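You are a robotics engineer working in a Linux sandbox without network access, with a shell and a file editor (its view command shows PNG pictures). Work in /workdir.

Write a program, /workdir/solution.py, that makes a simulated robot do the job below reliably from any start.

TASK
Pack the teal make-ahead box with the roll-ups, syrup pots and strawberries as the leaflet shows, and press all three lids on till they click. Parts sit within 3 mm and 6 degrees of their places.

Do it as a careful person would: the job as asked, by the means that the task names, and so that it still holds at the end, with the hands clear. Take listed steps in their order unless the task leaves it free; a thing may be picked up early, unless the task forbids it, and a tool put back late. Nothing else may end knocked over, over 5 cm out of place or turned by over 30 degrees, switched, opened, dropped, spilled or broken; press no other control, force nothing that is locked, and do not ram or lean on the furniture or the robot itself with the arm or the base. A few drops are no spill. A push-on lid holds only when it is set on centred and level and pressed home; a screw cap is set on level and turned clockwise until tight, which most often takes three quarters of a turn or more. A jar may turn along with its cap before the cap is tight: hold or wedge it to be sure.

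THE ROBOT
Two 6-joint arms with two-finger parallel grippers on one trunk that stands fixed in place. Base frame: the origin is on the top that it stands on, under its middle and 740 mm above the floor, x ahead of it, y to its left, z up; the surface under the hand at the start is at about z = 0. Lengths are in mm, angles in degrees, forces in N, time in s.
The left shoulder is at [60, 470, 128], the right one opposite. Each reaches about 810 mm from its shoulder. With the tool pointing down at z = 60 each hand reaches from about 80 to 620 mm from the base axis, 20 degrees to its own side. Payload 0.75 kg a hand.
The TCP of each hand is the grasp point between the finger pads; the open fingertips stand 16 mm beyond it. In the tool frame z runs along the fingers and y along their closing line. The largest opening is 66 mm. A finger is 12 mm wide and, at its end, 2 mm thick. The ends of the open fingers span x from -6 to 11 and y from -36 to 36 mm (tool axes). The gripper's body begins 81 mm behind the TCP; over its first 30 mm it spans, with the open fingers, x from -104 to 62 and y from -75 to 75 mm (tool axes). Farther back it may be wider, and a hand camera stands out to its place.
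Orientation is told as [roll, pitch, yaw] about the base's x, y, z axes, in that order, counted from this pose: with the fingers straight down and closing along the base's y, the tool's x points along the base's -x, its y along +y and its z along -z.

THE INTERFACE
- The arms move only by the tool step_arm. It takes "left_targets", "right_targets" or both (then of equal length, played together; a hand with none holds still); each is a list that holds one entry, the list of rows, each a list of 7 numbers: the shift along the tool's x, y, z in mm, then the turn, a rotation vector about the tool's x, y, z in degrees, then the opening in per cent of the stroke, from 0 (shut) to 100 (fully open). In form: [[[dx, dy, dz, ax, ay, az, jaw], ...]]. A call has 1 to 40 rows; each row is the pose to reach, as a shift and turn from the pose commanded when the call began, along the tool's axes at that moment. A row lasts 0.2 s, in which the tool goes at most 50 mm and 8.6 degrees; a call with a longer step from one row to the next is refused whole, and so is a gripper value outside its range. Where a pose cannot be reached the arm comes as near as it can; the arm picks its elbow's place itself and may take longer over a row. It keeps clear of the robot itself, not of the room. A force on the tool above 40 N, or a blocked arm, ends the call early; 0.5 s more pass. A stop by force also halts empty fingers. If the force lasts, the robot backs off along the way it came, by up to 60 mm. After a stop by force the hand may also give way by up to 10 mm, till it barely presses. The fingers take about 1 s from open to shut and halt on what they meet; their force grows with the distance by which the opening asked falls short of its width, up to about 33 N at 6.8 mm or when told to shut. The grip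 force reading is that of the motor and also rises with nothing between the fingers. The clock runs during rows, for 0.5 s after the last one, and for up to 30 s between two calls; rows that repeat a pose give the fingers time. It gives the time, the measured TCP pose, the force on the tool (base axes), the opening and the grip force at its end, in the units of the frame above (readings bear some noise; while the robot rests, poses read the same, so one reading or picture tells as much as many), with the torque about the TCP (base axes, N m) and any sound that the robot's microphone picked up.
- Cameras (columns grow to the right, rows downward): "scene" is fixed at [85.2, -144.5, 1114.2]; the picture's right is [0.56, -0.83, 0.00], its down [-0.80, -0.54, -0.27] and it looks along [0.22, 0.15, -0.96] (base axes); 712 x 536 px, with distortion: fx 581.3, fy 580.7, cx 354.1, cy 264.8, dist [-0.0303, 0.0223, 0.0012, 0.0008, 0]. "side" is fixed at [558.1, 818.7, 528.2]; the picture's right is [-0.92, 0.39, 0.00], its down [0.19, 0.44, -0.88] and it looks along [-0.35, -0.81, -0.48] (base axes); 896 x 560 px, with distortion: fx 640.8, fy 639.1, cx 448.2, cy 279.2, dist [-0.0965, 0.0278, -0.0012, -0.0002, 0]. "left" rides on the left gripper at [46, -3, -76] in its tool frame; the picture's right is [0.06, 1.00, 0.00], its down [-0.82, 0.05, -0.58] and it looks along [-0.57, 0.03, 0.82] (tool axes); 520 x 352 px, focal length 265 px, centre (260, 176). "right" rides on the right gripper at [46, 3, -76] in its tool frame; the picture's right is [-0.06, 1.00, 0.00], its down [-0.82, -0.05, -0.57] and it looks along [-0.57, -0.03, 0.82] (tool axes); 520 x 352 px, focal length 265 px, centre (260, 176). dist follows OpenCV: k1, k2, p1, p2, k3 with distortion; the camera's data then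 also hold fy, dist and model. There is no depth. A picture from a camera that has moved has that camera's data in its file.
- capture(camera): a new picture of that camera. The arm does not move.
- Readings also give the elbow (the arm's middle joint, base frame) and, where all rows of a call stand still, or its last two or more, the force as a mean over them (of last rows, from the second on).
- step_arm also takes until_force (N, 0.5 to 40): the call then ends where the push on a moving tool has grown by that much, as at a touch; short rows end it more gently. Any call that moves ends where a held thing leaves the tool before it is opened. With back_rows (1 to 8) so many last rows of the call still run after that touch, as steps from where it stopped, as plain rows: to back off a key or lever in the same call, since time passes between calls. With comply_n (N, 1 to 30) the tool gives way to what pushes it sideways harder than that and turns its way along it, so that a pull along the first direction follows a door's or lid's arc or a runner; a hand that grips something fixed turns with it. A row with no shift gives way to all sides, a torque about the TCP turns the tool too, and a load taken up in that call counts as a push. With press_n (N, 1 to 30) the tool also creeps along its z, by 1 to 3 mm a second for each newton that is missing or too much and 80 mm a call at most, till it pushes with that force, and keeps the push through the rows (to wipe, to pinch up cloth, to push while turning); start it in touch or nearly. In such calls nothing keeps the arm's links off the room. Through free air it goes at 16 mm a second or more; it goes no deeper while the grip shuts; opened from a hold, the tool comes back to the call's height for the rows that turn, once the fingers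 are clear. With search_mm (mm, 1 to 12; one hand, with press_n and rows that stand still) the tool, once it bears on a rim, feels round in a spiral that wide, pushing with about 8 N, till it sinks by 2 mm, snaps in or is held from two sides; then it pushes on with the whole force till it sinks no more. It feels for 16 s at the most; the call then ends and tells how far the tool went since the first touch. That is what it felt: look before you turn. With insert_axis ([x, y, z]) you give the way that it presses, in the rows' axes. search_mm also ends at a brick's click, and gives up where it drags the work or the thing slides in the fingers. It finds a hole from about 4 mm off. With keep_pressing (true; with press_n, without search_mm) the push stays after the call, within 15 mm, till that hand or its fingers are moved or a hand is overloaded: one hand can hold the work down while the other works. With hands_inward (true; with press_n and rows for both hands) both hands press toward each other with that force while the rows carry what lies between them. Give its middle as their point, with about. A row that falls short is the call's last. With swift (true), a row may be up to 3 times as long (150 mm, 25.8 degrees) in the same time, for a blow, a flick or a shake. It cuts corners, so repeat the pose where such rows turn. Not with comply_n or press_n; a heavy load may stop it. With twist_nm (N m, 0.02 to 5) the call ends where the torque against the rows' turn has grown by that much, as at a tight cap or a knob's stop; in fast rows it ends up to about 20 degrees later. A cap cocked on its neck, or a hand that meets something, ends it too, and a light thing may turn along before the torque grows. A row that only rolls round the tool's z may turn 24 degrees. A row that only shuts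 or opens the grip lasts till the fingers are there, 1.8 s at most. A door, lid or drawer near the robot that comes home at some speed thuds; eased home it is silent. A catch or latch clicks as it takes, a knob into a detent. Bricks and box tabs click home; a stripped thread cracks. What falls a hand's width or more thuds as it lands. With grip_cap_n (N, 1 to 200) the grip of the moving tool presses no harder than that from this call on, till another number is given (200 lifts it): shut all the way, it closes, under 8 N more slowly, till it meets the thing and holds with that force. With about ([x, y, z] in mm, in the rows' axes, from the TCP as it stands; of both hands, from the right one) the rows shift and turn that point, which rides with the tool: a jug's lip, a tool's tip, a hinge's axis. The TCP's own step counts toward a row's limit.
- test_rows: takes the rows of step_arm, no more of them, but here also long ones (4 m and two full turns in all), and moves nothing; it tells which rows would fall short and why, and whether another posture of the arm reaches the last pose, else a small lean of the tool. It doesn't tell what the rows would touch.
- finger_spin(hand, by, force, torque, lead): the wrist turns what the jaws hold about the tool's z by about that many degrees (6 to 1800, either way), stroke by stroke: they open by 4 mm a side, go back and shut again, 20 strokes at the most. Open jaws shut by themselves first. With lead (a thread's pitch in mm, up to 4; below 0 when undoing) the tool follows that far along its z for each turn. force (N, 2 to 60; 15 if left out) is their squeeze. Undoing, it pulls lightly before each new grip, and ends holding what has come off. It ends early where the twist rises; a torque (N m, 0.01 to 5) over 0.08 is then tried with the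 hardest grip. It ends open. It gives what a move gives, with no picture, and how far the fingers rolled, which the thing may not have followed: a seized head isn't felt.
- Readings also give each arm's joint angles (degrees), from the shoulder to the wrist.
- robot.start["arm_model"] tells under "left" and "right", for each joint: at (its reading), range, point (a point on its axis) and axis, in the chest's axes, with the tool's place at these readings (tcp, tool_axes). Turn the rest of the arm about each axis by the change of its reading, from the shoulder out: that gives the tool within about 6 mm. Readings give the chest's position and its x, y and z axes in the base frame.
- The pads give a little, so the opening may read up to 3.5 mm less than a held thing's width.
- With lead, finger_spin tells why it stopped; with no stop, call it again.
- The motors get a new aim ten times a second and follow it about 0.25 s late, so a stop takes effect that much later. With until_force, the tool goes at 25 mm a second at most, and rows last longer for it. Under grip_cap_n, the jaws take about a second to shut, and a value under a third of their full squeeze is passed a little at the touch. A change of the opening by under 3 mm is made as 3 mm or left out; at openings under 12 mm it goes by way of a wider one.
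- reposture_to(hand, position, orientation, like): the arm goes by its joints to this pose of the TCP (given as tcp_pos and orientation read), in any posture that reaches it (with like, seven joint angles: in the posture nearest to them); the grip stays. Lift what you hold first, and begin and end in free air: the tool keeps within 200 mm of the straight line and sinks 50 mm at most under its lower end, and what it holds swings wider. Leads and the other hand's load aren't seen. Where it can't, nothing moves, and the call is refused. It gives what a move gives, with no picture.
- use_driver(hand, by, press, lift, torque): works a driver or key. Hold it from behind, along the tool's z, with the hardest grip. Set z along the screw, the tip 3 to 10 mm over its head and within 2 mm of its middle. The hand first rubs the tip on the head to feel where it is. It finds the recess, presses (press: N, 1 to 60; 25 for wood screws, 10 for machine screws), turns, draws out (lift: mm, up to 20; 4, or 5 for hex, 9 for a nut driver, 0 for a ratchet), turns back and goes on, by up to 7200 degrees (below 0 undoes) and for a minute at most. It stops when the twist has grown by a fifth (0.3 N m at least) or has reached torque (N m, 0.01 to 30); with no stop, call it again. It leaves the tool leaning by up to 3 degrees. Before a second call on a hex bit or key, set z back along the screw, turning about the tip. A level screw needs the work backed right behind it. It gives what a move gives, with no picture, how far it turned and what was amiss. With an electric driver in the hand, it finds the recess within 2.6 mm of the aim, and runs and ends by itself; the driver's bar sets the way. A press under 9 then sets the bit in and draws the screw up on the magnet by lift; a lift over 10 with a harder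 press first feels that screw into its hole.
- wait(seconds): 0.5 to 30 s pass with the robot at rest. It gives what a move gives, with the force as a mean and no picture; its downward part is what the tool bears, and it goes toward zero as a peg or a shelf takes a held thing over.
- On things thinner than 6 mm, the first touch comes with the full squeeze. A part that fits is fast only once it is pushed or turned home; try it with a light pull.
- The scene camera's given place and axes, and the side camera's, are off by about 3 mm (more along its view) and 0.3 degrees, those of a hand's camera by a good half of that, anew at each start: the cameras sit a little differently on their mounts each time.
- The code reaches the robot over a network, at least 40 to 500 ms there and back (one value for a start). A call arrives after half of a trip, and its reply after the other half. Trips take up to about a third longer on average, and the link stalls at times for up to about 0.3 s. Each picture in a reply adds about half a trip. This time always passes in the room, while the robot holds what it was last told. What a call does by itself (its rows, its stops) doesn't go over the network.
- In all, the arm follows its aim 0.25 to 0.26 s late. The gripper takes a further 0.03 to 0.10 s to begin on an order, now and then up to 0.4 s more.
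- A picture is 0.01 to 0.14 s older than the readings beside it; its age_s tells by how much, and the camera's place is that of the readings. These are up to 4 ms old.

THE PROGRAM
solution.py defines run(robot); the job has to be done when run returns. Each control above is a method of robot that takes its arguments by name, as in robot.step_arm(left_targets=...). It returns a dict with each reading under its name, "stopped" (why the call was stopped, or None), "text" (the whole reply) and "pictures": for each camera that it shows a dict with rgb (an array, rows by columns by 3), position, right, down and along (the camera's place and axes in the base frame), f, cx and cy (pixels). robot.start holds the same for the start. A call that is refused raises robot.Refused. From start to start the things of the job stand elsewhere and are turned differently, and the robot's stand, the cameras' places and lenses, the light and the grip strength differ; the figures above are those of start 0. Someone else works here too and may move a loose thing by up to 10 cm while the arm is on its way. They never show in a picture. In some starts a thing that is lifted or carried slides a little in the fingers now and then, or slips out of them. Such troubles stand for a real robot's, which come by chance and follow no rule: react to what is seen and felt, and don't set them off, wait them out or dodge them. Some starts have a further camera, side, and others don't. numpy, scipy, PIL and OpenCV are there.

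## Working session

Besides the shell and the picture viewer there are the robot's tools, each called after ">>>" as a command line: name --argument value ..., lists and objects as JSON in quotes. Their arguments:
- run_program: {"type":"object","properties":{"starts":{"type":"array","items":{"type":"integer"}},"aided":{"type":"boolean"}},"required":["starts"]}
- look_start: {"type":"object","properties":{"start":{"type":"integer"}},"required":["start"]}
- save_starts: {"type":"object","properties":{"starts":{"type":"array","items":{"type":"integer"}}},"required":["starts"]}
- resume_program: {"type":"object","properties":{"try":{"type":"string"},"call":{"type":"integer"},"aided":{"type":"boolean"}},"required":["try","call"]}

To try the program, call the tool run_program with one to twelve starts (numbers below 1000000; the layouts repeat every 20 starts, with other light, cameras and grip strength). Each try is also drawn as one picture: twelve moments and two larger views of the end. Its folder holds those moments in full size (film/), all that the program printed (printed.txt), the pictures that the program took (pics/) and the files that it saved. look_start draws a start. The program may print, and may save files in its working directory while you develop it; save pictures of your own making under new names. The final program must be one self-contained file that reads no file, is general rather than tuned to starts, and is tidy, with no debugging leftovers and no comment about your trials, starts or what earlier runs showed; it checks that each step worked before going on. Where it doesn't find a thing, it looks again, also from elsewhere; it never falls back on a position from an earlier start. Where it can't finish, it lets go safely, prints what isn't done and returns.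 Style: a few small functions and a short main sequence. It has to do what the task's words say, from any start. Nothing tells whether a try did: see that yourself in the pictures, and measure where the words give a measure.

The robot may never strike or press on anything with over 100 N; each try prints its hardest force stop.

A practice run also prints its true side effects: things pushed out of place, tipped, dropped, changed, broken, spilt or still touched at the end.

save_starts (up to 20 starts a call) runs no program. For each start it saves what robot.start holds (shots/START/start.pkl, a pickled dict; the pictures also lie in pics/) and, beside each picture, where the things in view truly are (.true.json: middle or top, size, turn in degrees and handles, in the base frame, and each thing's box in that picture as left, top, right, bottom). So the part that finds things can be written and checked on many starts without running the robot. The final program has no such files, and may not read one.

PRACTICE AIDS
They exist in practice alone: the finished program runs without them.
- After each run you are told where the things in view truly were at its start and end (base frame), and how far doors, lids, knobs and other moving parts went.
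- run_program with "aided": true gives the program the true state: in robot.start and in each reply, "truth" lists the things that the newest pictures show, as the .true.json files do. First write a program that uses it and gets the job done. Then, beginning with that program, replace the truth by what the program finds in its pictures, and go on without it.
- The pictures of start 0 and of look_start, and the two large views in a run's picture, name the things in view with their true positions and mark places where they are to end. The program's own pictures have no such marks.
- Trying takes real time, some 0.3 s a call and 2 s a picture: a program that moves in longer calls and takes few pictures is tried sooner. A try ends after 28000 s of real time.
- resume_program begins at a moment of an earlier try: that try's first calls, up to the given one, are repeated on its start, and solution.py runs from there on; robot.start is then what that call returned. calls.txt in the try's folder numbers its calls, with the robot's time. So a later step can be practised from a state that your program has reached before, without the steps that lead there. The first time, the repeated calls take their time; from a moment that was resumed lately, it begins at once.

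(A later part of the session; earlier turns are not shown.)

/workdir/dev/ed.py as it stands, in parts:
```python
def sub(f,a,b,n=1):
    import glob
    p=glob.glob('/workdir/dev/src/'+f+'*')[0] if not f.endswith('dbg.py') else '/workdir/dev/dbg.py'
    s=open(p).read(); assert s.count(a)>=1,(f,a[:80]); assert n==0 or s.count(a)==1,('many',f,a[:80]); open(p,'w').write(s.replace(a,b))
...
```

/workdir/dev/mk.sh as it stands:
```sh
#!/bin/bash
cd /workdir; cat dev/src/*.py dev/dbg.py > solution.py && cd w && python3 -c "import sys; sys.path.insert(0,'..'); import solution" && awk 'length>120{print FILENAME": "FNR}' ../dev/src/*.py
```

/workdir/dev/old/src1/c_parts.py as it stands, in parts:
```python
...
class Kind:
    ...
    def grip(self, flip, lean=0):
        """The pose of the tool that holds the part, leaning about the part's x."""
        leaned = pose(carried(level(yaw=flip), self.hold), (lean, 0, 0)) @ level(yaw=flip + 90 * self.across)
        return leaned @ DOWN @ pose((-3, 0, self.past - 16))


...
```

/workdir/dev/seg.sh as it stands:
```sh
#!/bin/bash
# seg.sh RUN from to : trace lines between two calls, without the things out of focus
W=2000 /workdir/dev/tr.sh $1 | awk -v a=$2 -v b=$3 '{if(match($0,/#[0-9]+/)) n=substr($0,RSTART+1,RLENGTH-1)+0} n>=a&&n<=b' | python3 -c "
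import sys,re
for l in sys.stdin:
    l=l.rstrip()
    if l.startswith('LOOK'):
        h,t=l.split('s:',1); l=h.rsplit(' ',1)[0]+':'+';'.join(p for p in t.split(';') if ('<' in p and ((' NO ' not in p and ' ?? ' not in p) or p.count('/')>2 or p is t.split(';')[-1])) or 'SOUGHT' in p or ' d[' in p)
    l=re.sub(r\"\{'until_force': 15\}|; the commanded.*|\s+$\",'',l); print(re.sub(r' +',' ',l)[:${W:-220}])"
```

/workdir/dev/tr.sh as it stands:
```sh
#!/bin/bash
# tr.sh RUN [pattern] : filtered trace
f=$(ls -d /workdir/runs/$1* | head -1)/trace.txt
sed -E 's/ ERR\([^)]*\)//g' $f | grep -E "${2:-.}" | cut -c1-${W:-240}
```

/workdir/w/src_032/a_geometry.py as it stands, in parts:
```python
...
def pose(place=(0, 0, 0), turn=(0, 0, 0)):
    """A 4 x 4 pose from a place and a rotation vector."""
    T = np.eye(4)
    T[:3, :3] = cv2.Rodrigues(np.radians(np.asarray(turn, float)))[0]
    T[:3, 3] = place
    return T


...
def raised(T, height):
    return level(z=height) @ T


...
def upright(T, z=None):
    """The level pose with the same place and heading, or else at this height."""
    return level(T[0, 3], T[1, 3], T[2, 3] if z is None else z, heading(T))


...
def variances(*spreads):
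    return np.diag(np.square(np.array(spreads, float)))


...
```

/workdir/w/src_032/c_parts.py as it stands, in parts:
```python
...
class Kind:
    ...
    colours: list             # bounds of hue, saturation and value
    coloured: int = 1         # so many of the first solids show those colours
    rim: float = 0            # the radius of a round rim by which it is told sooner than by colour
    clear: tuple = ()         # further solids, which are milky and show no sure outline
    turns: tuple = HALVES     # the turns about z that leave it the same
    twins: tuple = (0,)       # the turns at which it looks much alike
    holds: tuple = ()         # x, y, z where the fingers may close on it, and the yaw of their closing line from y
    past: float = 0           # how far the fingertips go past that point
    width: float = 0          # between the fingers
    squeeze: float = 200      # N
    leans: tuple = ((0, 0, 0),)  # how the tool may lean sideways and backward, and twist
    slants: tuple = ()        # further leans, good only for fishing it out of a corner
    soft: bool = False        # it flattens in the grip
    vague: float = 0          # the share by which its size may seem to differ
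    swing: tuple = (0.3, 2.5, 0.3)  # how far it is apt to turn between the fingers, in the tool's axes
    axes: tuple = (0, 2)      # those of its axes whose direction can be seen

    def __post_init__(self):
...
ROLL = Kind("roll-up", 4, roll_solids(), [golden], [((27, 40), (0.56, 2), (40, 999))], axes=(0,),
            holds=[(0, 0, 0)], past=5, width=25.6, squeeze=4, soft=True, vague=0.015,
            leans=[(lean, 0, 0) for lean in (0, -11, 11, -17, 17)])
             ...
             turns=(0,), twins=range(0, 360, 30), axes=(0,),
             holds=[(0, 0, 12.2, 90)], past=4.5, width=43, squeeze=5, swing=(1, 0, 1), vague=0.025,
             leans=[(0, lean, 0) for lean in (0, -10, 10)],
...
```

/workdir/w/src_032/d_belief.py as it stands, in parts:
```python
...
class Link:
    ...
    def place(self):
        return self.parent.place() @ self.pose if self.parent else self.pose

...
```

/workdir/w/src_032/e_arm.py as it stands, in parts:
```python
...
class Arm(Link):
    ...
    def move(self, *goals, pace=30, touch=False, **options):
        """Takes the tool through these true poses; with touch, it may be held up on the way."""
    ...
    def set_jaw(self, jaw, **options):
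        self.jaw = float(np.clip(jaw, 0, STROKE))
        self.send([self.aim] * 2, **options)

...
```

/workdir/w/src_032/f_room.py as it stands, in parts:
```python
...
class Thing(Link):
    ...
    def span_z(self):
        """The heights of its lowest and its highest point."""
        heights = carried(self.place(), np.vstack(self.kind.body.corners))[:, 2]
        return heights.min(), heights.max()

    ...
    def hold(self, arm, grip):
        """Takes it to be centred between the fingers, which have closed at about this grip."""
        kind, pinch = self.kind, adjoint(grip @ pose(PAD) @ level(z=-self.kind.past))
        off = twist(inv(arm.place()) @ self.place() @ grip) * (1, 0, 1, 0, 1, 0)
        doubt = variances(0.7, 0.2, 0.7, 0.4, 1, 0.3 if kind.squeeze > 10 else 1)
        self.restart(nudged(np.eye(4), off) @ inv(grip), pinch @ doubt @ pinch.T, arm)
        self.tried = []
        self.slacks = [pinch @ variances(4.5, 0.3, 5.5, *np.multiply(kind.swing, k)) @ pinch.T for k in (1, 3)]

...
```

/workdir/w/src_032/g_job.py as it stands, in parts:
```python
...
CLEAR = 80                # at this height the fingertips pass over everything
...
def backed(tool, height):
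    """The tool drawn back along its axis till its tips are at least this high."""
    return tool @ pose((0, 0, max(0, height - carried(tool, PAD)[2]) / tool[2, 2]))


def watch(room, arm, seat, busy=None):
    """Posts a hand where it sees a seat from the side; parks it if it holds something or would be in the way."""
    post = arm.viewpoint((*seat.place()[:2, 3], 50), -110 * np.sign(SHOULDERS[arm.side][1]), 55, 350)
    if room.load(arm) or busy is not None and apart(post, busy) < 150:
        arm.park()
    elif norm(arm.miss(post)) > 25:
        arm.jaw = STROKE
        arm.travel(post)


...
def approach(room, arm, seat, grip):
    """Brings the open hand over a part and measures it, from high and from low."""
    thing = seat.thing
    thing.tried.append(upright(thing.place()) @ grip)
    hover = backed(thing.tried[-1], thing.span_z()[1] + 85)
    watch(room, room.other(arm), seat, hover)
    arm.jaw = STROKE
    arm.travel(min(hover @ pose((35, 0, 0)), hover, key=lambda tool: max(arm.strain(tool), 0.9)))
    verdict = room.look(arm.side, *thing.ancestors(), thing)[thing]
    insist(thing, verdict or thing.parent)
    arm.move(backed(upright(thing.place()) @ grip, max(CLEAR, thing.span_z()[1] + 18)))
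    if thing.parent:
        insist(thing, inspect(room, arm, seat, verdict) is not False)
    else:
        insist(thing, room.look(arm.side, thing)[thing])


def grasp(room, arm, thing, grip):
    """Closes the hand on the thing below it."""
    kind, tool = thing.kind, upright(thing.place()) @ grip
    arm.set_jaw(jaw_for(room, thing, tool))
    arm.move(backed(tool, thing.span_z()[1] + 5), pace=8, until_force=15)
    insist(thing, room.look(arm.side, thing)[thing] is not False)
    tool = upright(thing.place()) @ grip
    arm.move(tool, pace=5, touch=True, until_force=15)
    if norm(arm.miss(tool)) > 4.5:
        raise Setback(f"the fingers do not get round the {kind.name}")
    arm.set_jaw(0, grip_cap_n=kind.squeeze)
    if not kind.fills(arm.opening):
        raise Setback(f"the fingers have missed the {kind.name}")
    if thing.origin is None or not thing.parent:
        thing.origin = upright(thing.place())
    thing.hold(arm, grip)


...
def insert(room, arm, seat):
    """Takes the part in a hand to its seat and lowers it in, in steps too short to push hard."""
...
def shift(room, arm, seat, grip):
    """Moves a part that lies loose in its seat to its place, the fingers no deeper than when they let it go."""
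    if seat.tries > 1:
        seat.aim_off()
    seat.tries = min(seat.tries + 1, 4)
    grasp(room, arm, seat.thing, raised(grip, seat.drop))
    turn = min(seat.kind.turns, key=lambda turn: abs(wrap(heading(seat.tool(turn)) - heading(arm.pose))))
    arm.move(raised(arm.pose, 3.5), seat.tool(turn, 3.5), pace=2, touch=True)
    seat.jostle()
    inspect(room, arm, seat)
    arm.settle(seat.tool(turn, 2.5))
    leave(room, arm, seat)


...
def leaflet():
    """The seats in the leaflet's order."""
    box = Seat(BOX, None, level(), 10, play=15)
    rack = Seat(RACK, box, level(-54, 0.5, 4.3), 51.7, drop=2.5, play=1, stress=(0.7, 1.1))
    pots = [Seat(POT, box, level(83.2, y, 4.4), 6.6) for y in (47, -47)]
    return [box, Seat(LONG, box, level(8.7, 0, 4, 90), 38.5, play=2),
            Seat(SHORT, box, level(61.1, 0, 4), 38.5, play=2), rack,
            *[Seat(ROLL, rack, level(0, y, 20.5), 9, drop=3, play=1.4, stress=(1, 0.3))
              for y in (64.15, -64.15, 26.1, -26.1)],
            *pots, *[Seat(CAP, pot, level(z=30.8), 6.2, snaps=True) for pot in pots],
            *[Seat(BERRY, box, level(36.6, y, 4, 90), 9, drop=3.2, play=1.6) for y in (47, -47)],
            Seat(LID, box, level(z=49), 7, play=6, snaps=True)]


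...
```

```bash
cd /workdir && cat dev/ed.py && python3 - <<'EOF'
import sys; sys.path.insert(0,'/workdir/dev')
from ed import *
sub('c_', """    width: float = 0          # between the fingers
""", """    peek: float = 0           # how far back the open hand has to stay for its camera to see the near end
    width: float = 0          # between the fingers
""")
sub('c_', "holds=[(0, 0, 0)], past=5, width=25.6, squeeze=4, soft=True", "holds=[(0, 0, 0)], past=5, peek=13, width=25.6, squeeze=3.5, soft=True")
sub('c_', "holds=[(0, 0, 12.2, 90)], past=4.5,", "holds=[(0, 0, 11.2, 90)], past=6.5,")
sub('g_', "9, drop=3.2, play=1.6)", "9, drop=3.6, play=1.6)")
sub('f_', """        doubt = variances(0.7, 0.2, 0.7, 0.4, 1, 0.3 if kind.squeeze > 10 else 1)
""", """        along, up, slide = (0.3, 1.5, 0) if kind.soft else (0.7, 0.7, 4.5)
        doubt = variances(along, 0.2, up, 0.4, 1, 0.3 if kind.squeeze > 10 else 1)
""")
sub('f_', "variances(4.5, 0.3, 5.5, *np", "variances(slide, 0.3, 5.5, *np")
sub('g_', """def watch(room""", """def above(thing, grip, height):
    \"\"\"The pose of the open hand that looks at a thing on its way to a grip.\"\"\"
    return backed(upright(thing.place()) @ grip, height) @ pose((thing.kind.peek, 0, 0))


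def watch(room""")
sub('g_', "arm.move(backed(upright(thing.place()) @ grip, max(CLEAR, thing.span_z()[1] + 18)))", "arm.move(above(thing, grip, max(CLEAR, thing.span_z()[1] + 18)))")
sub('g_', "arm.move(backed(tool, thing.span_z()[1] + 5), pace=8, until_force=15)", "arm.move(above(thing, grip, thing.span_z()[1] + 5), pace=8, until_force=15)")
sub('g_', "def grasp(room, arm, thing, grip):", "def grasp(room, arm, thing, grip, firmness=1):")
sub('g_', "arm.set_jaw(0, grip_cap_n=kind.squeeze)", "arm.set_jaw(0, grip_cap_n=kind.squeeze * firmness)")
sub('g_', "grasp(room, arm, seat.thing, raised(grip, seat.drop))", "grasp(room, arm, seat.thing, raised(grip, seat.drop), 0.45 if seat.kind.soft else 1)")
EOF
for s in 72 77; do W=190 dev/seg.sh 032_start$s 1 2000 | grep -E "^-- (shift|fill)|CHECK (rack|roll)|PRINT" | cut -c1-170; done
```

```text
def sub(f,a,b,n=1):
    import glob
    p=glob.glob('/workdir/dev/src/'+f+'*')[0] if not f.endswith('dbg.py') else '/workdir/dev/dbg.py'
    s=open(p).read(); assert s.count(a)>=1,(f,a[:80]); assert n==0 or s.count(a)==1,('many',f,a[:80]); open(p,'w').write(s.replace(a,b))
def cut(f,a,b,new):
    """replace from the text a up to (not including) the text b"""
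    import glob
    p=glob.glob('/workdir/dev/src/'+f+'*')[0]; s=open(p).read(); i=s.index(a); j=s.index(b,i) if b else len(s); open(p,'w').write(s[:i]+new+s[j:])
-- fill box
-- fill long divider
-- fill short divider
-- fill rack
CHECK rack False offset [325.12 0.33 0.36] tries 0 rel [-322.3 212.8 0.1 0.2 -0.1 -179.7]
CHECK rack True offset [1. 0.66 0.23] tries 1 rel [ -1.4 0.3 0.3 0. -0.4 -180. ] TRUE in box (-56.0 2.0 4.0 | 0.0 tilt 0.0) 0
-- fill roll-up
CHECK roll-up False offset [174.31 1.98 0.39] tries 0 rel [ 165.4 -183.2 1.9 0. 0.1 0.4]
CHECK roll-up True offset [0.31 0.65 0.11] tries 1 rel [0.2 0.8 0.6 0.1 0.1 0.1] TRUE in box (-56.0 -63.0 21.0 | 0.0 tilt 0.0) 13
-- fill roll-up
CHECK roll-up False offset [168.75 1.72 0.46] tries 0 rel [ 165.4 -111. 1.6 0. 0.1 0.4]
CHECK roll-up True offset [0.24 0.36 0.09] tries 1 rel [-0.2 -0. 0.3 0. -0.1 0.1] TRUE in box (-55.0 65.0 21.0 | 0.0 tilt 0.0) 11
-- fill roll-up
CHECK roll-up False offset [182.69 1.51 0.47] tries 0 rel [ 165.5 -257.6 1.4 0. 0.1 0.5]
CHECK roll-up True offset [0.42 0.45 0.1 ] tries 1 rel [-0.4 0.8 0.4 -0. 0.1 -0. ] TRUE in box (-55.0 -26.0 21.0 | 0.0 tilt 0.0) 13
-- fill roll-up
CHECK roll-up False offset [182.67 1.14 0.37] tries 0 rel [ 164.9 -261.8 1.1 -0. 0. 0.4]
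CHECK roll-up False offset [ 3.34 -0.72 0.5 ] tries 1 rel [ -3.3 -0.4 -0.8 -0.2 0.1 -179.5] TRUE in box (-54.0 28.0 21.0 | 180.0 tilt 0.0) 14
-- shift roll-up left
CHECK roll-up True offset [ 0.51 -0.99 0.4 ] tries 2 rel [ -0.5 -0.7 -1.2 -0.4 0. -179.7] TRUE in box (-57.0 28.0 21.0 | 180.0 tilt 0.0) 14
-- fill syrup pot
-- fill syrup pot
-- fill pot lid
-- fill pot lid
-- fill strawberry
-- fill strawberry
CHECK roll-up False offset [2.73 0.2 0.92] tries 2 rel [ 2.7 -1.2 -0.6 -1.4 -0.4 179.9] TRUE in box (-57.0 28.0 21.0 | 180.0 tilt 0.0) 14
-- fill roll-up
CHECK roll-up False offset [2.76 0.16 0.92] tries 2 rel [ 2.7 -1. -0.6 1.4 0.5 -180. ] TRUE in box (-57.0 28.0 21.0 | 180.0 tilt 0.0) 14
-- shift roll-up left
CHECK roll-up False offset [3.36 0.05 0.94] tries 3 rel [ -3.4 0.1 -0.7 -1.5 0.1 -180. ] TRUE in box (-52.0 27.0 21.0 | 180.0 tilt 0.0) 14
-- shift roll-up left
CHECK roll-up False offset [ 3.03 -0.77 0.47] tries 4 rel [ -3. 0.7 -1.1 -0.6 0.1 -179.8] TRUE in box (-54.0 27.0 21.0 | 180.0 tilt 0.0) 14
-- shift roll-up left
CHECK rack False offset [1.75 1.01 0.31] tries 1 rel [ -2.5 0.2 0.6 0.1 -0.4 -179.7] TRUE in box (-56.0 1.0 4.0 | 0.0 tilt 0.0) 0
-- fill rack
CHECK rack False offset [1.81 1.01 0.27] tries 1 rel [ -2.6 0.3 0.6 0.1 -0.4 -179.7] TRUE in box (-57.0 1.0 4.0 | 0.0 tilt 0.0) 0
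-- shift rack left
CHECK rack True offset [0.5 0.84 0.16] tries 2 rel [ -0.3 0.4 0.6 -0. 0.3 180. ] TRUE in box (-55.0 1.0 4.0 | 0.0 tilt 0.0) 0
CHECK roll-up True offset [0.43 0.91 0.58] tries 4 rel [ 0.3 0.9 0.5 0.7 0. -179.6] TRUE in box (-55.0 27.0 21.0 | 180.0 tilt 0.0) 14
-- fill box lid
PRINT The box is packed and its three lids have clicked.
-- fill box
-- fill long divider
-- fill short divider
-- fill rack
CHECK rack False offset [327.98 0.26 0.1 ] tries 0 rel [-324.3 215.2 0.1 0.1 -0. -179.9]
CHECK rack False offset [1.37 0.65 0.29] tries 1 rel [ 1.6 0.7 0.3 0.3 0.2 179.8] TRUE in box (-52.0 1.0 4.0 | 0.0 tilt 0.0) 0
-- shift rack left
CHECK rack True offset [1.37 0.65 0.29] tries 2 rel [ 0.8 1.1 0.3 0.3 0.2 179.8] TRUE in box (-53.0 1.0 4.0 | 0.0 tilt 0.0) 0
-- fill roll-up
CHECK roll-up False offset [178.36 2.02 0.25] tries 0 rel [ 169.6 -184.2 2. -0. 0. 0.2]
CHECK roll-up False offset [1.72 0.67 0.4 ] tries 1 rel [-1.7 -0. 0.6 0.1 -0.1 0.4] TRUE in box (-52.0 -63.0 21.0 | 0.0 tilt 0.0) 12
-- shift roll-up left
CHECK roll-up True offset [1.28 0.63 0.18] tries 2 rel [ 1.3 0.6 0.5 0. -0.2 -0.1] TRUE in box (-55.0 -64.0 21.0 | 0.0 tilt 0.0) 12
-- fill roll-up
CHECK roll-up False offset [173.14 2.01 0.45] tries 0 rel [ 169.9 -111.8 1.9 0. 0.1 0.4]
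CHECK roll-up False offset [3.34 1.59 0.29] tries 1 rel [ 3.3 -1.4 1.4 -0. 0.2 -0.2] TRUE in box (-54.0 64.0 21.0 | 0.0 tilt 0.0) 10
-- shift roll-up left
CHECK rack False offset [1.94 0.9 0.38] tries 2 rel [ 0.7 1.7 0.4 0.2 0.4 179.7] TRUE in box (-53.0 3.0 4.0 | 0.0 tilt 0.0) 0
-- fill rack
CHECK rack False offset [2.88 0.91 0.27] tries 2 rel [ 0.9 2.6 0.4 0.2 0.4 179.9] TRUE in box (-53.0 3.0 4.0 | 0.0 tilt 0.0) 0
-- shift rack left
CHECK rack False offset [2.87 0.91 0.22] tries 3 rel [ 1. -2.5 0.5 0.2 0.2 179.8] TRUE in box (-53.0 -3.0 4.0 | 0.0 tilt 0.0) 0
-- shift rack left
CHECK rack True offset [1.19 0.87 0.27] tries 4 rel [ -0.5 1. 0.4 -0.3 -0.3 -179.8] TRUE in box (-54.0 1.0 4.0 | 0.0 tilt 0.0) 0
CHECK roll-up False offset [2.4 1.4 0.84] tries 2 rel [-2.3 -2.1 1. -0.3 -0.5 0.7] TRUE in box (-52.0 65.0 21.0 | 0.0 tilt 0.0) 13
-- shift roll-up left
CHECK roll-up False offset [2.91 1.27 0.36] tries 3 rel [ 2.8 -2.8 1. -0. -0.3 0.2] TRUE in box (-57.0 66.0 21.0 | 0.0 tilt 0.0) 13
-- shift roll-up left
CHECK rack False offset [2.43 0.96 0.31] tries 4 rel [ -1.1 2.1 0.6 -0.2 -0.2 -179.7] TRUE in box (-55.0 2.0 4.0 | 0.0 tilt 0.0) 0
-- fill rack
CHECK rack False offset [2.71 0.97 0.23] tries 4 rel [ -1.1 2.4 0.6 -0.2 -0.3 -179.8] TRUE in box (-55.0 2.0 4.0 | 0.0 tilt 0.0) 0
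-- shift rack left
CHECK rack True offset [1.06 0.94 0.27] tries 4 rel [ 1.5 0.2 0.5 0.3 0.3 179.9] TRUE in box (-52.0 0.0 4.0 | 0.0 tilt 0.0) 0
CHECK roll-up False offset [3.27 1.44 1.19] tries 4 rel [-3.2 -1.6 0.8 0. -0.8 0.9] TRUE in box (-50.0 64.0 21.0 | 0.0 tilt 0.0) 13
-- shift roll-up left
CHECK roll-up False offset [2.32 2. 0.63] tries 4 rel [ 2.3 -1.7 1.5 -0.1 -0.6 0.1] TRUE in box (-55.0 65.0 21.0 | -1.0 tilt 0.0) 13
-- shift roll-up left
CHECK roll-up True offset [0.96 1.59 0.51] tries 4 rel [ 0.5 -2.7 1.2 -0. -0.5 0.2] TRUE in box (-53.0 66.0 21.0 | 0.0 tilt 0.0) 13
CHECK rack False offset [2.65 1.08 0.3 ] tries 4 rel [ 1.1 2.3 0.6 -0.3 -0.3 -179.8] TRUE in box (-52.0 2.0 4.0 | 0.0 tilt 0.0) 0
-- fill rack
CHECK rack False offset [2.56 1.09 0.29] tries 4 rel [ 1.1 2.2 0.6 -0.3 -0.3 -179.8] TRUE in box (-52.0 2.0 4.0 | 0.0 tilt 0.0) 0
-- shift rack left
CHECK rack True offset [0.21 0.97 0.25] tries 4 rel [ -0.3 0. 0.6 0.2 0.3 179.8] TRUE in box (-54.0 0.0 4.0 | 0.0 tilt 0.0) 0
-- fill roll-up
CHECK roll-up False offset [186.54 1.79 0.44] tries 0 rel [ 169.6 -258.6 1.7 0. 0.1 0.4]
CHECK roll-up True offset [0.24 0.58 0.15] tries 1 rel [-0. 0.8 0.5 -0. -0.2 0. ] TRUE in box (-54.0 -27.0 21.0 | 0.0 tilt 0.0) 13
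CHECK roll-up False offset [2.52 1.29 0.5 ] tries 2 rel [ 2.5 0.4 1.1 -0.1 -0.2 -0.5] TRUE in box (-56.0 -64.0 21.0 | 0.0 tilt 0.0) 13
-- fill roll-up
CHECK roll-up False offset [2.59 1.24 0.45] tries 2 rel [ 2.6 0.4 1.2 -0.1 -0.1 -0.4] TRUE in box (-56.0 -64.0 21.0 | 0.0 tilt 0.0) 13
-- shift roll-up left
CHECK roll-up True offset [1.45 0.45 0.07] tries 3 rel [-1.4 0.7 0.4 0. -0. -0.1] TRUE in box (-53.0 -65.0 21.0 | -1.0 tilt 0.0) 13
-- fill roll-up
CHECK roll-up False offset [188.37 1.8 0.86] tries 0 rel [ 171.2 -261.6 1.8 0. -0. 0.9]
CHECK roll-up True offset [1.1 0.81 0.33] tries 1 rel [ -1.1 -0.6 0.6 0.4 0. -179.8] TRUE in box (-53.0 27.0 21.0 | 180.0 tilt 0.0) 11
-- fill syrup pot
-- fill syrup pot
-- fill pot lid
-- fill pot lid
-- fill strawberry
-- fill strawberry
-- fill box lid
PRINT The box is packed and its three lids have clicked.
```

```bash
cd /workdir && dev/mk.sh; wc -l dev/src/*.py; ls; ls runs 2>/dev/null | tail -5
```

```text
  172 dev/src/a_geometry.py
  206 dev/src/b_vision.py
  204 dev/src/c_parts.py
   70 dev/src/d_belief.py
  234 dev/src/e_arm.py
  251 dev/src/f_room.py
  535 dev/src/g_job.py
 1672 total
dev
pics
runs
shots
solution.py
start0
trace.txt
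w
032_start77
033_start60
034_start60
035_start60
036_start60
```

```bash
cd /workdir && cat dev/src/g_job.py
```

```text
# ---------------------------------------------------------------- finding

STATIONS = [(x, y, 10) for x, n in ((120, 2), (260, 3), (400, 3)) for y in 150 * np.arange(-n, n + 1)]
VIEWS = [(40, 42, 290), (0, 55, 350), (-36, 55, 350), (-40, 42, 290)]     # swerve, slant and distance


def visit(room, arm, target, *view):
    """Points a hand's camera at a target as well as it can, the other hand being out of the way."""
    other, tool = room.other(arm), arm.overview(target, *view)
    if apart(other.pose, tool) < 280:
        other.park()
    arm.jaw = STROKE
    if arm.strain(tool) < 1.3:
        with suppress(Setback):
            arm.travel(tool)


def spot(room, thing, target, swerve=0):
    """Looks for a thing round a point, with the free hand that gets there best."""
    arm = min(room.free_arms(), key=lambda arm: arm.strain(arm.overview(target)))
    visit(room, arm, target, swerve)
    return room.look(arm.side, thing)[thing]


def whereabouts(room, thing):
    """Points at which to seek a lost thing: its last place, those that the scene camera hints at, the whole table."""
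    last = (*thing.place()[:2, 3], 10)
    if thing.place()[2, 3] > -50:
        yield last
    for arm in room.arms.values():
        arm.park()
    hints = [sighting.place for sighting in room.sightings(room.capture("scene"), thing)[:3]]
    thing.hunches = thing.hunches[:1] + hints
    yield from (hint[:3, 3] for hint in hints)
    yield from sorted(STATIONS, key=lambda station: norm(np.subtract(station, last)))


def find(room, thing):
    """Seeks a thing if it is lost; a find counts once a second look, centred on it, bears it out."""
    for arm in room.arms.values():
        load = room.load(arm)
        if load and not thing.known and not room.look(room.other(arm).side, thing)[thing] and load.kind is LID:
            put_back(room, arm)
    targets = whereabouts(room, thing)
    while not thing.known:
        target = next(targets, None)
        if target is None:
            raise Stuck(f"the {thing.kind.name} is nowhere to be seen")
        if spot(room, thing, target):
            thing.hunches = [thing.place()]
            thing.lose()
            spot(room, thing, thing.place()[:3, 3], 40)


def calibrate(room, arm):
    """Looks at the box from several sides, till each of them agrees with the others."""
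    agreed = 0
    for view in VIEWS * 3:
        find(room, room.box)
        visit(room, arm, carried(room.box.place(), (0, 0, 30)), *view)
        agreed = agreed + 1 if room.calibrate_arm(arm) else 1
        if agreed == len(VIEWS):
            return


def survey(room):
    """Finds the things from above, calibrates the arms, and has each find borne out from near by."""
    for arm in room.arms.values():
        arm.park()
        room.calibrate_mount(arm.side)
    room.look("scene", *room.things)
    for arm in room.arms.values():
        calibrate(room, arm)
        visit(room, arm, room.box.place()[:3, 3] + np.multiply(SHOULDERS[arm.side], (0, 0.65, 0)))
        room.look(arm.side)
        arm.park()
    for thing in room.things:
        if thing.kind is not TRAY:
            if thing.rough and not spot(room, thing, thing.place()[:3, 3]):
                thing.lose()
            find(room, thing)


# ---------------------------------------------------------------- planning

CLEAR = 80                # at this height the fingertips pass over everything
CARRY = 100               # how high the underside of a carried thing is


@dataclass(eq=False)
class Seat:
    """Where a part belongs, on the part in the seat base or else on the table."""

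    kind: Kind
    base: object
    pose: np.ndarray
    meet: float           # from this far above it, the part may touch something
    drop: float = -1      # this far above it, the part is let go
    play: float = 3       # how far it may lie off sideways
    stress: tuple = (1, 1)  # how much a miss along x and along y counts
    snaps: bool = False
    thing: Thing = None
    lead: tuple = (0, 0)  # how far it is aimed off, against the misses so far
    tries: int = 0
    done: bool = False

    def place(self):
        """Its pose in the room; where a loose base lies off its own place, it meets that halfway."""
        if not self.base:
            return self.pose
        base = upright(self.base.thing.place(), 0)
        off = (self.base.place() - base)[:2, 3] if self.base.drop > 0 else np.zeros(2)
        return level(*off / 2) @ base @ self.pose

    def bases(self):
        return [*self.base.bases(), self.base.thing] if self.base else []

    def jostle(self):
        """Allows for what it stands on having been nudged."""
        for base in self.bases():
            base.loosen(base.kind.doubt(0.8, 0, 0))

    def tool(self, turn, height=0):
        """The pose of the tool that holds the part here."""
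        return self.place() @ level(*self.lead, height, turn) @ inv(self.thing.pose)

    def offset(self):
        """How far the part is off: sideways, upward at its highest end, and in angle."""
        kind, T = self.kind, inv(self.place()) @ self.thing.place()
        cosine = max(min(level(yaw=turn)[:3, k] @ T[:3, k] for k in kind.axes) for turn in kind.turns)
        ends = kind.shape.bounds[-1, :2] * (1, 2 in kind.axes)
        angle = np.degrees(np.arccos(min(cosine, 1)))
        return np.array([norm(T[:2, 3] * self.stress), T[2, 3] + abs(T[2, :2]) @ ends, angle])

    def aim_off(self):
        """Makes up for a small miss the next time."""
        miss = (inv(self.place()) @ self.thing.place())[:2, 3] * np.minimum(self.stress, 1) ** 2
        if norm(miss) < 4:
            self.lead = np.clip(self.lead - 0.6 * miss, -2, 2)

    def filled(self, margin=0):
        return (self.offset() < np.add((self.play, 3.5, 4.5), np.multiply((0.2, 0, 0.3), self.tries)) + margin).all()

    def nearly_filled(self):
        return self.drop > 0 and (self.offset() < (15, 4, 35)).all()

    def upset(self):
        """Whether the empty box has been moved well away, or a part that lies loose in its seat has been nudged."""
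        if not self.base:
            return self.done and not self.thing.bears() and not self.filled(15)
        return self.done and self.drop > 0 and not (self.thing.known and self.filled(0.5))


def free_spot(room):
    """The place for the box, clear of other things, where both hands reach it best."""
    slab = Shape([BOX.shape.bounds], 8)
    spots = [level(x, y, 0, -90) for x, y in product(range(175, 330, 5), range(-65, 130, 5))]
    spots.sort(key=lambda spot: apart(spot, level(195, 5)))
    return next((spot for spot in spots if room.clearance(slab, spot, room.box) > 12), upright(room.box.place(), 0))


def elbow_room(room, thing, tool, jaw):
    """How near the hand comes to the neighbours of a thing."""
    return room.clearance(hand_shape(round(jaw)), tool, thing)


def jaw_for(room, thing, tool):
    """The widest opening round a thing that its neighbours allow."""
    jaws = np.minimum(thing.kind.width + np.array([16, 12, 9, 6, 4]), STROKE)
    gaps = np.array([elbow_room(room, thing, tool, jaw) for jaw in jaws])
    return jaws[np.argmax(gaps >= min(2, gaps.max() - 0.3))]


def awkwardness(room, arm, thing, tool):
    strain = max(arm.strain(tool), arm.strain(raised(tool, CARRY)))
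    if strain > 1.3:
        return 10 * strain
    gaps = np.array([elbow_room(room, thing, tool, thing.kind.width + more) for more in (-2, 7)])
    return strain ** 4 + (np.maximum(5 - gaps, 0) ** 2).sum() / 60


def swerve_cost(arm, A, B):
    """A small cost for how far the wrist rolls between two tool poses."""
    return abs(joint_angles(arm.side, A)[5] - joint_angles(arm.side, B)[5]) / 1500


def options(room, thing, goal, leans):
    """The cost of each arm and grip for taking a part from where it is to a goal."""
    for arm, grip in product(room.free_arms(), thing.kind.grips(leans)):
        grips = [level(yaw=turn) @ grip for turn in thing.kind.turns]
        ends = [(awkwardness(room, arm, thing, goal @ grip), goal @ grip) for grip in grips]
        ends = sorted(ends, key=lambda end: end[0])[:4]
        for grip in grips:
            tool = upright(thing.place()) @ grip
            cost = awkwardness(room, arm, thing, tool) + min(c + swerve_cost(arm, tool, end) for c, end in ends)
            cost += apart(tool, arm.pose) / 2000 + swerve_cost(arm, arm.pose, tool) / 2
            cost += 0.3 * sum(norm(twist(inv(tool) @ failed)) < 20 for failed in thing.tried)
            yield cost + 0.2 * norm(grip[:2, 2]), arm, grip


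def plan(room, seat):
    """The best arm and grip, and whether they take the part to its seat or only out of a corner of the box."""
    thing = seat.thing
    plans = [(*option, True) for option in options(room, thing, seat.place(), seat.kind.leans)]
    if thing.parent and thing.origin is not None and seat.offset()[0] > 4:
        plans += [(cost + 2, *way, False) for cost, *way in options(room, thing, thing.origin, seat.kind.slants)]
    return min(plans, key=lambda option: option[0])[1:]


# ---------------------------------------------------------------- handling

def backed(tool, height):
    """The tool drawn back along its axis till its tips are at least this high."""
    return tool @ pose((0, 0, max(0, height - carried(tool, PAD)[2]) / tool[2, 2]))


def above(thing, grip, height):
    """The pose of the open hand that looks at a thing on its way to a grip."""
    return backed(upright(thing.place()) @ grip, height) @ pose((thing.kind.peek, 0, 0))


def watch(room, arm, seat, busy=None):
    """Posts a hand where it sees a seat from the side; parks it if it holds something or would be in the way."""
    post = arm.viewpoint((*seat.place()[:2, 3], 50), -110 * np.sign(SHOULDERS[arm.side][1]), 55, 350)
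    if room.load(arm) or busy is not None and apart(post, busy) < 150:
        arm.park()
    elif norm(arm.miss(post)) > 25:
        arm.jaw = STROKE
        arm.travel(post)


def inspect(room, arm, seat, verdict=None):
    """Measures a part at its seat with the hand over it and with the other one.

    Tells whether the part is seen, plainly missing (False) or neither, counting in an earlier verdict.
    """
    part, bases = seat.thing, seat.bases()
    near = room.look(arm.side, *bases, part)
    far = room.look(room.other(arm).side, *bases, *[part] * (part.held() or not near.get(part)))
    verdict = either(verdict, near.get(part), far.get(part))
    if part.held():
        verdict = either(verdict, room.measure(room.shots[arm.side], part))
        if verdict is False or part.pose[2, 2] > -0.82:
            give_up_hold(room, arm)
    hidden = part.kind is LID and room.box.covers(part.place())
    insist(room.box, hidden or either(near.get(room.box), far.get(room.box)) is not False)
    return verdict


def either(*verdicts):
    return max((verdict for verdict in verdicts if verdict is not None), default=None)


def insist(thing, there):
    if not there:
        thing.lose()
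        raise Setback(f"the {thing.kind.name} is not where it was")


def approach(room, arm, seat, grip):
    """Brings the open hand over a part and measures it, from high and from low."""
    thing = seat.thing
    thing.tried.append(upright(thing.place()) @ grip)
    hover = backed(thing.tried[-1], thing.span_z()[1] + 85)
    watch(room, room.other(arm), seat, hover)
    arm.jaw = STROKE
    arm.travel(min(hover @ pose((35, 0, 0)), hover, key=lambda tool: max(arm.strain(tool), 0.9)))
    verdict = room.look(arm.side, *thing.ancestors(), thing)[thing]
    insist(thing, verdict or thing.parent)
    arm.move(above(thing, grip, max(CLEAR, thing.span_z()[1] + 18)))
    if thing.parent:
        insist(thing, inspect(room, arm, seat, verdict) is not False)
    else:
        insist(thing, room.look(arm.side, thing)[thing])


def grasp(room, arm, thing, grip, firmness=1):
    """Closes the hand on the thing below it."""
    kind, tool = thing.kind, upright(thing.place()) @ grip
    arm.set_jaw(jaw_for(room, thing, tool))
    arm.move(above(thing, grip, thing.span_z()[1] + 5), pace=8, until_force=15)
    insist(thing, room.look(arm.side, thing)[thing] is not False)
    tool = upright(thing.place()) @ grip
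    arm.move(tool, pace=5, touch=True, until_force=15)
    if norm(arm.miss(tool)) > 4.5:
        raise Setback(f"the fingers do not get round the {kind.name}")
    arm.set_jaw(0, grip_cap_n=kind.squeeze * firmness)
    if not kind.fills(arm.opening):
        raise Setback(f"the fingers have missed the {kind.name}")
    if thing.origin is None or not thing.parent:
        thing.origin = upright(thing.place())
    thing.hold(arm, grip)


def pick_up(room, arm, thing, grip):
    grasp(room, arm, thing, grip)
    arm.move(raised(arm.pose, 25), pace=6, touch=True)
    room.look(arm.side, thing)


def wiggle(arm, goal, radius):
    """Circles the tips round a goal, by the wrist alone."""
    angles = np.arange(1, 13) * np.pi / 5
    sizes = np.degrees(radius / 240) * np.r_[0.5, np.ones(9), 0.5, 0]
    turns = sizes[:, None] * np.c_[np.sin(angles), np.cos(angles), 2 * np.sin(1.5 * angles)]
    arm.move(*[goal @ pose((0, 0, -WRIST)) @ pose(turn=turn) @ pose((0, 0, WRIST)) for turn in turns], touch=True)


def carry(room, arm, seat):
    """Brings the part in a hand just over its seat; gives the turn in which it will go in."""
    thing = seat.thing
    turn = min(seat.kind.turns, key=lambda turn: awkwardness(room, arm, thing, seat.tool(turn))
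               + swerve_cost(arm, arm.pose, seat.tool(turn)))
    top = CARRY - seat.pose[2, 3] - seat.kind.bottom
    arm.move(raised(arm.pose, max(0, CARRY - thing.span_z()[0])), pace=10, touch=True)
    aside = [220 * np.sign(SHOULDERS[arm.side][1])] * (seat.kind is LID)    # the lid will hide the box
    for y in [*aside, 0]:
        arm.move(level(y=y) @ seat.tool(turn, top), pace=15)
        watch(room, room.other(arm), seat)
        inspect(room, arm, seat)
    thing.hunches = [seat.place() @ level(yaw=turn)]
    for height in (seat.meet + 14, seat.meet + 4):
        arm.move(seat.tool(turn, min(height, top)), pace=6)
    inspect(room, arm, seat)
    if not thing.kind.fills(arm.opening):
        raise Setback(f"the {thing.kind.name} has left the fingers")
    return turn


def lower(room, arm, seat, turn, height):
    """Takes the part in a hand down to a height over its seat, wiggling it if it catches."""
    for radius in (0, 1, 1.8, 2.6, 3.4):
        goal = seat.tool(turn, height)
        if apart(goal, arm.within_reach(goal)) > 5:
            give_up_hold(room, arm)
        if radius:
            wiggle(arm, goal, radius)
        else:
            arm.move(goal, pace=3, touch=True)
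        arm.steer(goal)
        if height > seat.meet:
            return
        if radius or height > seat.meet - 6.5 or height == seat.drop > 0:
            seat.jostle()
            inspect(room, arm, seat)
        if not seat.base or seat.offset()[1] < max(height, 1.5) + 1.5 + 1.5 * seat.tries:
            return
    raise Setback(f"the {seat.kind.name} does not go in")


def insert(room, arm, seat):
    """Takes the part in a hand to its seat and lowers it in, in steps too short to push hard."""
    seat.tries = min(seat.tries + 1, 4)
    turn = carry(room, arm, seat)
    for height in [seat.meet + 2, *np.arange(seat.meet - 5.5, seat.drop + 1, -7), seat.drop]:
        lower(room, arm, seat, turn, height)
        if seat.drop < 0 and height < seat.meet and seat.offset()[0] > seat.play + 0.5 + 0.5 * seat.tries:
            raise Setback(f"the {seat.kind.name} goes in beside its slot")
    if seat.drop > 0:
        arm.settle(seat.tool(turn, seat.drop))
    leave(room, arm, seat)


def let_go(room, arm, thing, z, base=None):
    """Opens the fingers round a thing, which settles at about the height z, and draws them back."""
    arm.set_jaw(jaw_for(room, thing, arm.pose))
    doubt = BOX.doubt(3, 0.3, 0.15) if thing is room.box else thing.kind.doubt(1.2, 0.8, 0.8)
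    thing.rest(upright(thing.place(), z), doubt, base)
    arm.move(backed(arm.pose, max(CLEAR, thing.span_z()[1] + 18)), pace=8, touch=True)


def leave(room, arm, seat):
    let_go(room, arm, seat.thing, seat.pose[2, 3], seat.base and seat.base.thing)
    seat.jostle()


def shift(room, arm, seat, grip):
    """Moves a part that lies loose in its seat to its place, the fingers no deeper than when they let it go."""
    if seat.tries > 1:
        seat.aim_off()
    seat.tries = min(seat.tries + 1, 4)
    grasp(room, arm, seat.thing, raised(grip, seat.drop), 0.45 if seat.kind.soft else 1)
    turn = min(seat.kind.turns, key=lambda turn: abs(wrap(heading(seat.tool(turn)) - heading(arm.pose))))
    arm.move(raised(arm.pose, 3.5), seat.tool(turn, 3.5), pace=2, touch=True)
    seat.jostle()
    inspect(room, arm, seat)
    arm.settle(seat.tool(turn, 2.5))
    leave(room, arm, seat)


def put_back(room, arm):
    """Sets what a hand holds down where it lay outside the box."""
    thing = room.load(arm)
    height = arm.pose[2, 3] + CARRY - thing.span_z()[0]
    arm.travel(thing.origin @ inv(thing.pose), height, pace=10, touch=True)
    let_go(room, arm, thing, thing.origin[2, 3])


def give_up_hold(room, arm):
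    """Puts back a part that has tipped in the fingers, so that it can be taken afresh."""
    name = room.load(arm).kind.name
    put_back(room, arm)
    raise Setback(f"the {name} has tipped in the fingers")


def press(room, arm, seat):
    """Presses on the middle of a lid with the shut fingers, harder and harder till it clicks."""
    lid = seat.thing
    tools = [level(*carried(lid.place(), (0, 0, lid.kind.top)), yaw) @ DOWN @ pose(-np.array(PAD)) for yaw in ROUND]
    tool = min(tools, key=lambda tool: max(arm.strain(tool), 0.7) + swerve_cost(arm, arm.pose, tool)
               - elbow_room(room, lid, tool, 8) / 50)
    arm.jaw = 8
    arm.move(backed(tool, lid.span_z()[1] + 40))
    arm.move(raised(tool, 4), pace=6)
    arm.move(raised(tool, -3), pace=3, touch=True)
    for force in (20, 26, 30):
        if not arm.clicked:
            arm.send([arm.aim] * 25, press_n=force)
    arm.draw_back(80)
    seat.jostle()
    return arm.clicked


def recover(room):
    """After a setback: notes what has left the fingers, and draws low hands back."""
    for arm in [*room.arms.values()] * 2:
        thing = room.load(arm)
        with suppress(Setback):
            if thing:
                arm.set_jaw(0)
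                if not thing.kind.fills(arm.opening):
                    thing.lose()
            if carried(arm.pose, PAD)[2] < CLEAR + 15:
                if arm.jaw == 0 and not room.load(arm):
                    arm.set_jaw(arm.opening + 9)
                arm.draw_back(70)


def attempt(room, seat):
    """Takes the next step toward filling a seat."""
    thing = seat.thing
    find(room, thing)
    if thing.held():
        return insert(room, thing.parent, seat)
    arm, grip, direct = plan(room, seat)
    approach(room, arm, seat, grip)
    if seat.filled():
        seat.done = not seat.snaps or room.clicked() or press(room, arm, seat)
        if seat.done:
            return
        arm, grip, direct = plan(room, seat)
        approach(room, arm, seat, grip)
    if direct and seat.nearly_filled():
        return shift(room, arm, seat, grip)
    pick_up(room, arm, thing, grip)
    return insert(room, arm, seat) if direct else put_back(room, arm)


def fill(room, seat, taken):
    """Gets a part that isn't taken into a seat, trying again after setbacks."""
    spare = [thing for thing in room.things if thing.kind is seat.kind and thing not in taken]
    seat.thing = seat.thing or min(spare, key=lambda thing: (not thing.known, apart(thing.place(), seat.place())))
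    seat.done = False
    for arm in room.arms.values():
        arm.clicked = False
    for _ in range(10):
        try:
            find(room, room.box)
            if seat.base and seat.base.upset():
                fill(room, seat.base, taken)
            attempt(room, seat)
        except Setback as trouble:
            print("Setback:", trouble)
            recover(room)
        if seat.done:
            seat.thing.tried, seat.lead = [], (0, 0)
            return
    raise Stuck(f"the {seat.kind.name} could not be put in place")


# ---------------------------------------------------------------- the job

def leaflet():
    """The seats in the leaflet's order."""
    box = Seat(BOX, None, level(), 10, play=15)
    rack = Seat(RACK, box, level(-54, 0.5, 4.3), 51.7, drop=2.5, play=1, stress=(0.7, 1.1))
    pots = [Seat(POT, box, level(83.2, y, 4.4), 6.6) for y in (47, -47)]
    return [box, Seat(LONG, box, level(8.7, 0, 4, 90), 38.5, play=2),
            Seat(SHORT, box, level(61.1, 0, 4), 38.5, play=2), rack,
            *[Seat(ROLL, rack, level(0, y, 20.5), 9, drop=3, play=1.4, stress=(1, 0.3))
              for y in (64.15, -64.15, 26.1, -26.1)],
            *pots, *[Seat(CAP, pot, level(z=30.8), 6.2, snaps=True) for pot in pots],
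            *[Seat(BERRY, box, level(36.6, y, 4, 90), 9, drop=3.6, play=1.6) for y in (47, -47)],
            Seat(LID, box, level(z=49), 7, play=6, snaps=True)]


def review(room, seats):
    """Measures the parts that lie loose in the box once more, with each hand from above."""
    loose, verdicts = [seat.thing for seat in seats if seat.drop > 0], []
    for arm in room.arms.values():
        visit(room, arm, carried(room.box.place(), (0, 0, 30)), 0, 20, 240)
        verdicts.append(room.look(arm.side, room.box, *loose))
    for thing in loose:
        if either(*[seen[thing] for seen in verdicts]) is False:
            thing.lose()


def finish(room):
    """Sets down whatever is still held, and parks the hands."""
    for arm in room.arms.values():
        try:
            if room.load(arm):
                put_back(room, arm)
            arm.park()
        except Setback as trouble:
            print("Setback:", trouble)


def run(robot):
    room, seats = Room(robot), leaflet()
    try:
        survey(room)
        seats[0].pose = free_spot(room)
        for seat in seats:
            if seat.kind is LID:
                review(room, seats)
            for due in [*filter(Seat.upset, seats), seat]:
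                fill(room, due, [other.thing for other in seats])
    except (Setback, Stuck) as trouble:
        print("Stopped:", trouble)
    finish(room)
    undone = [seat.kind.name for seat in seats if not seat.done]
    print("Not done: " + ", ".join(undone) if undone else "The box is packed and its three lids have clicked.")
```

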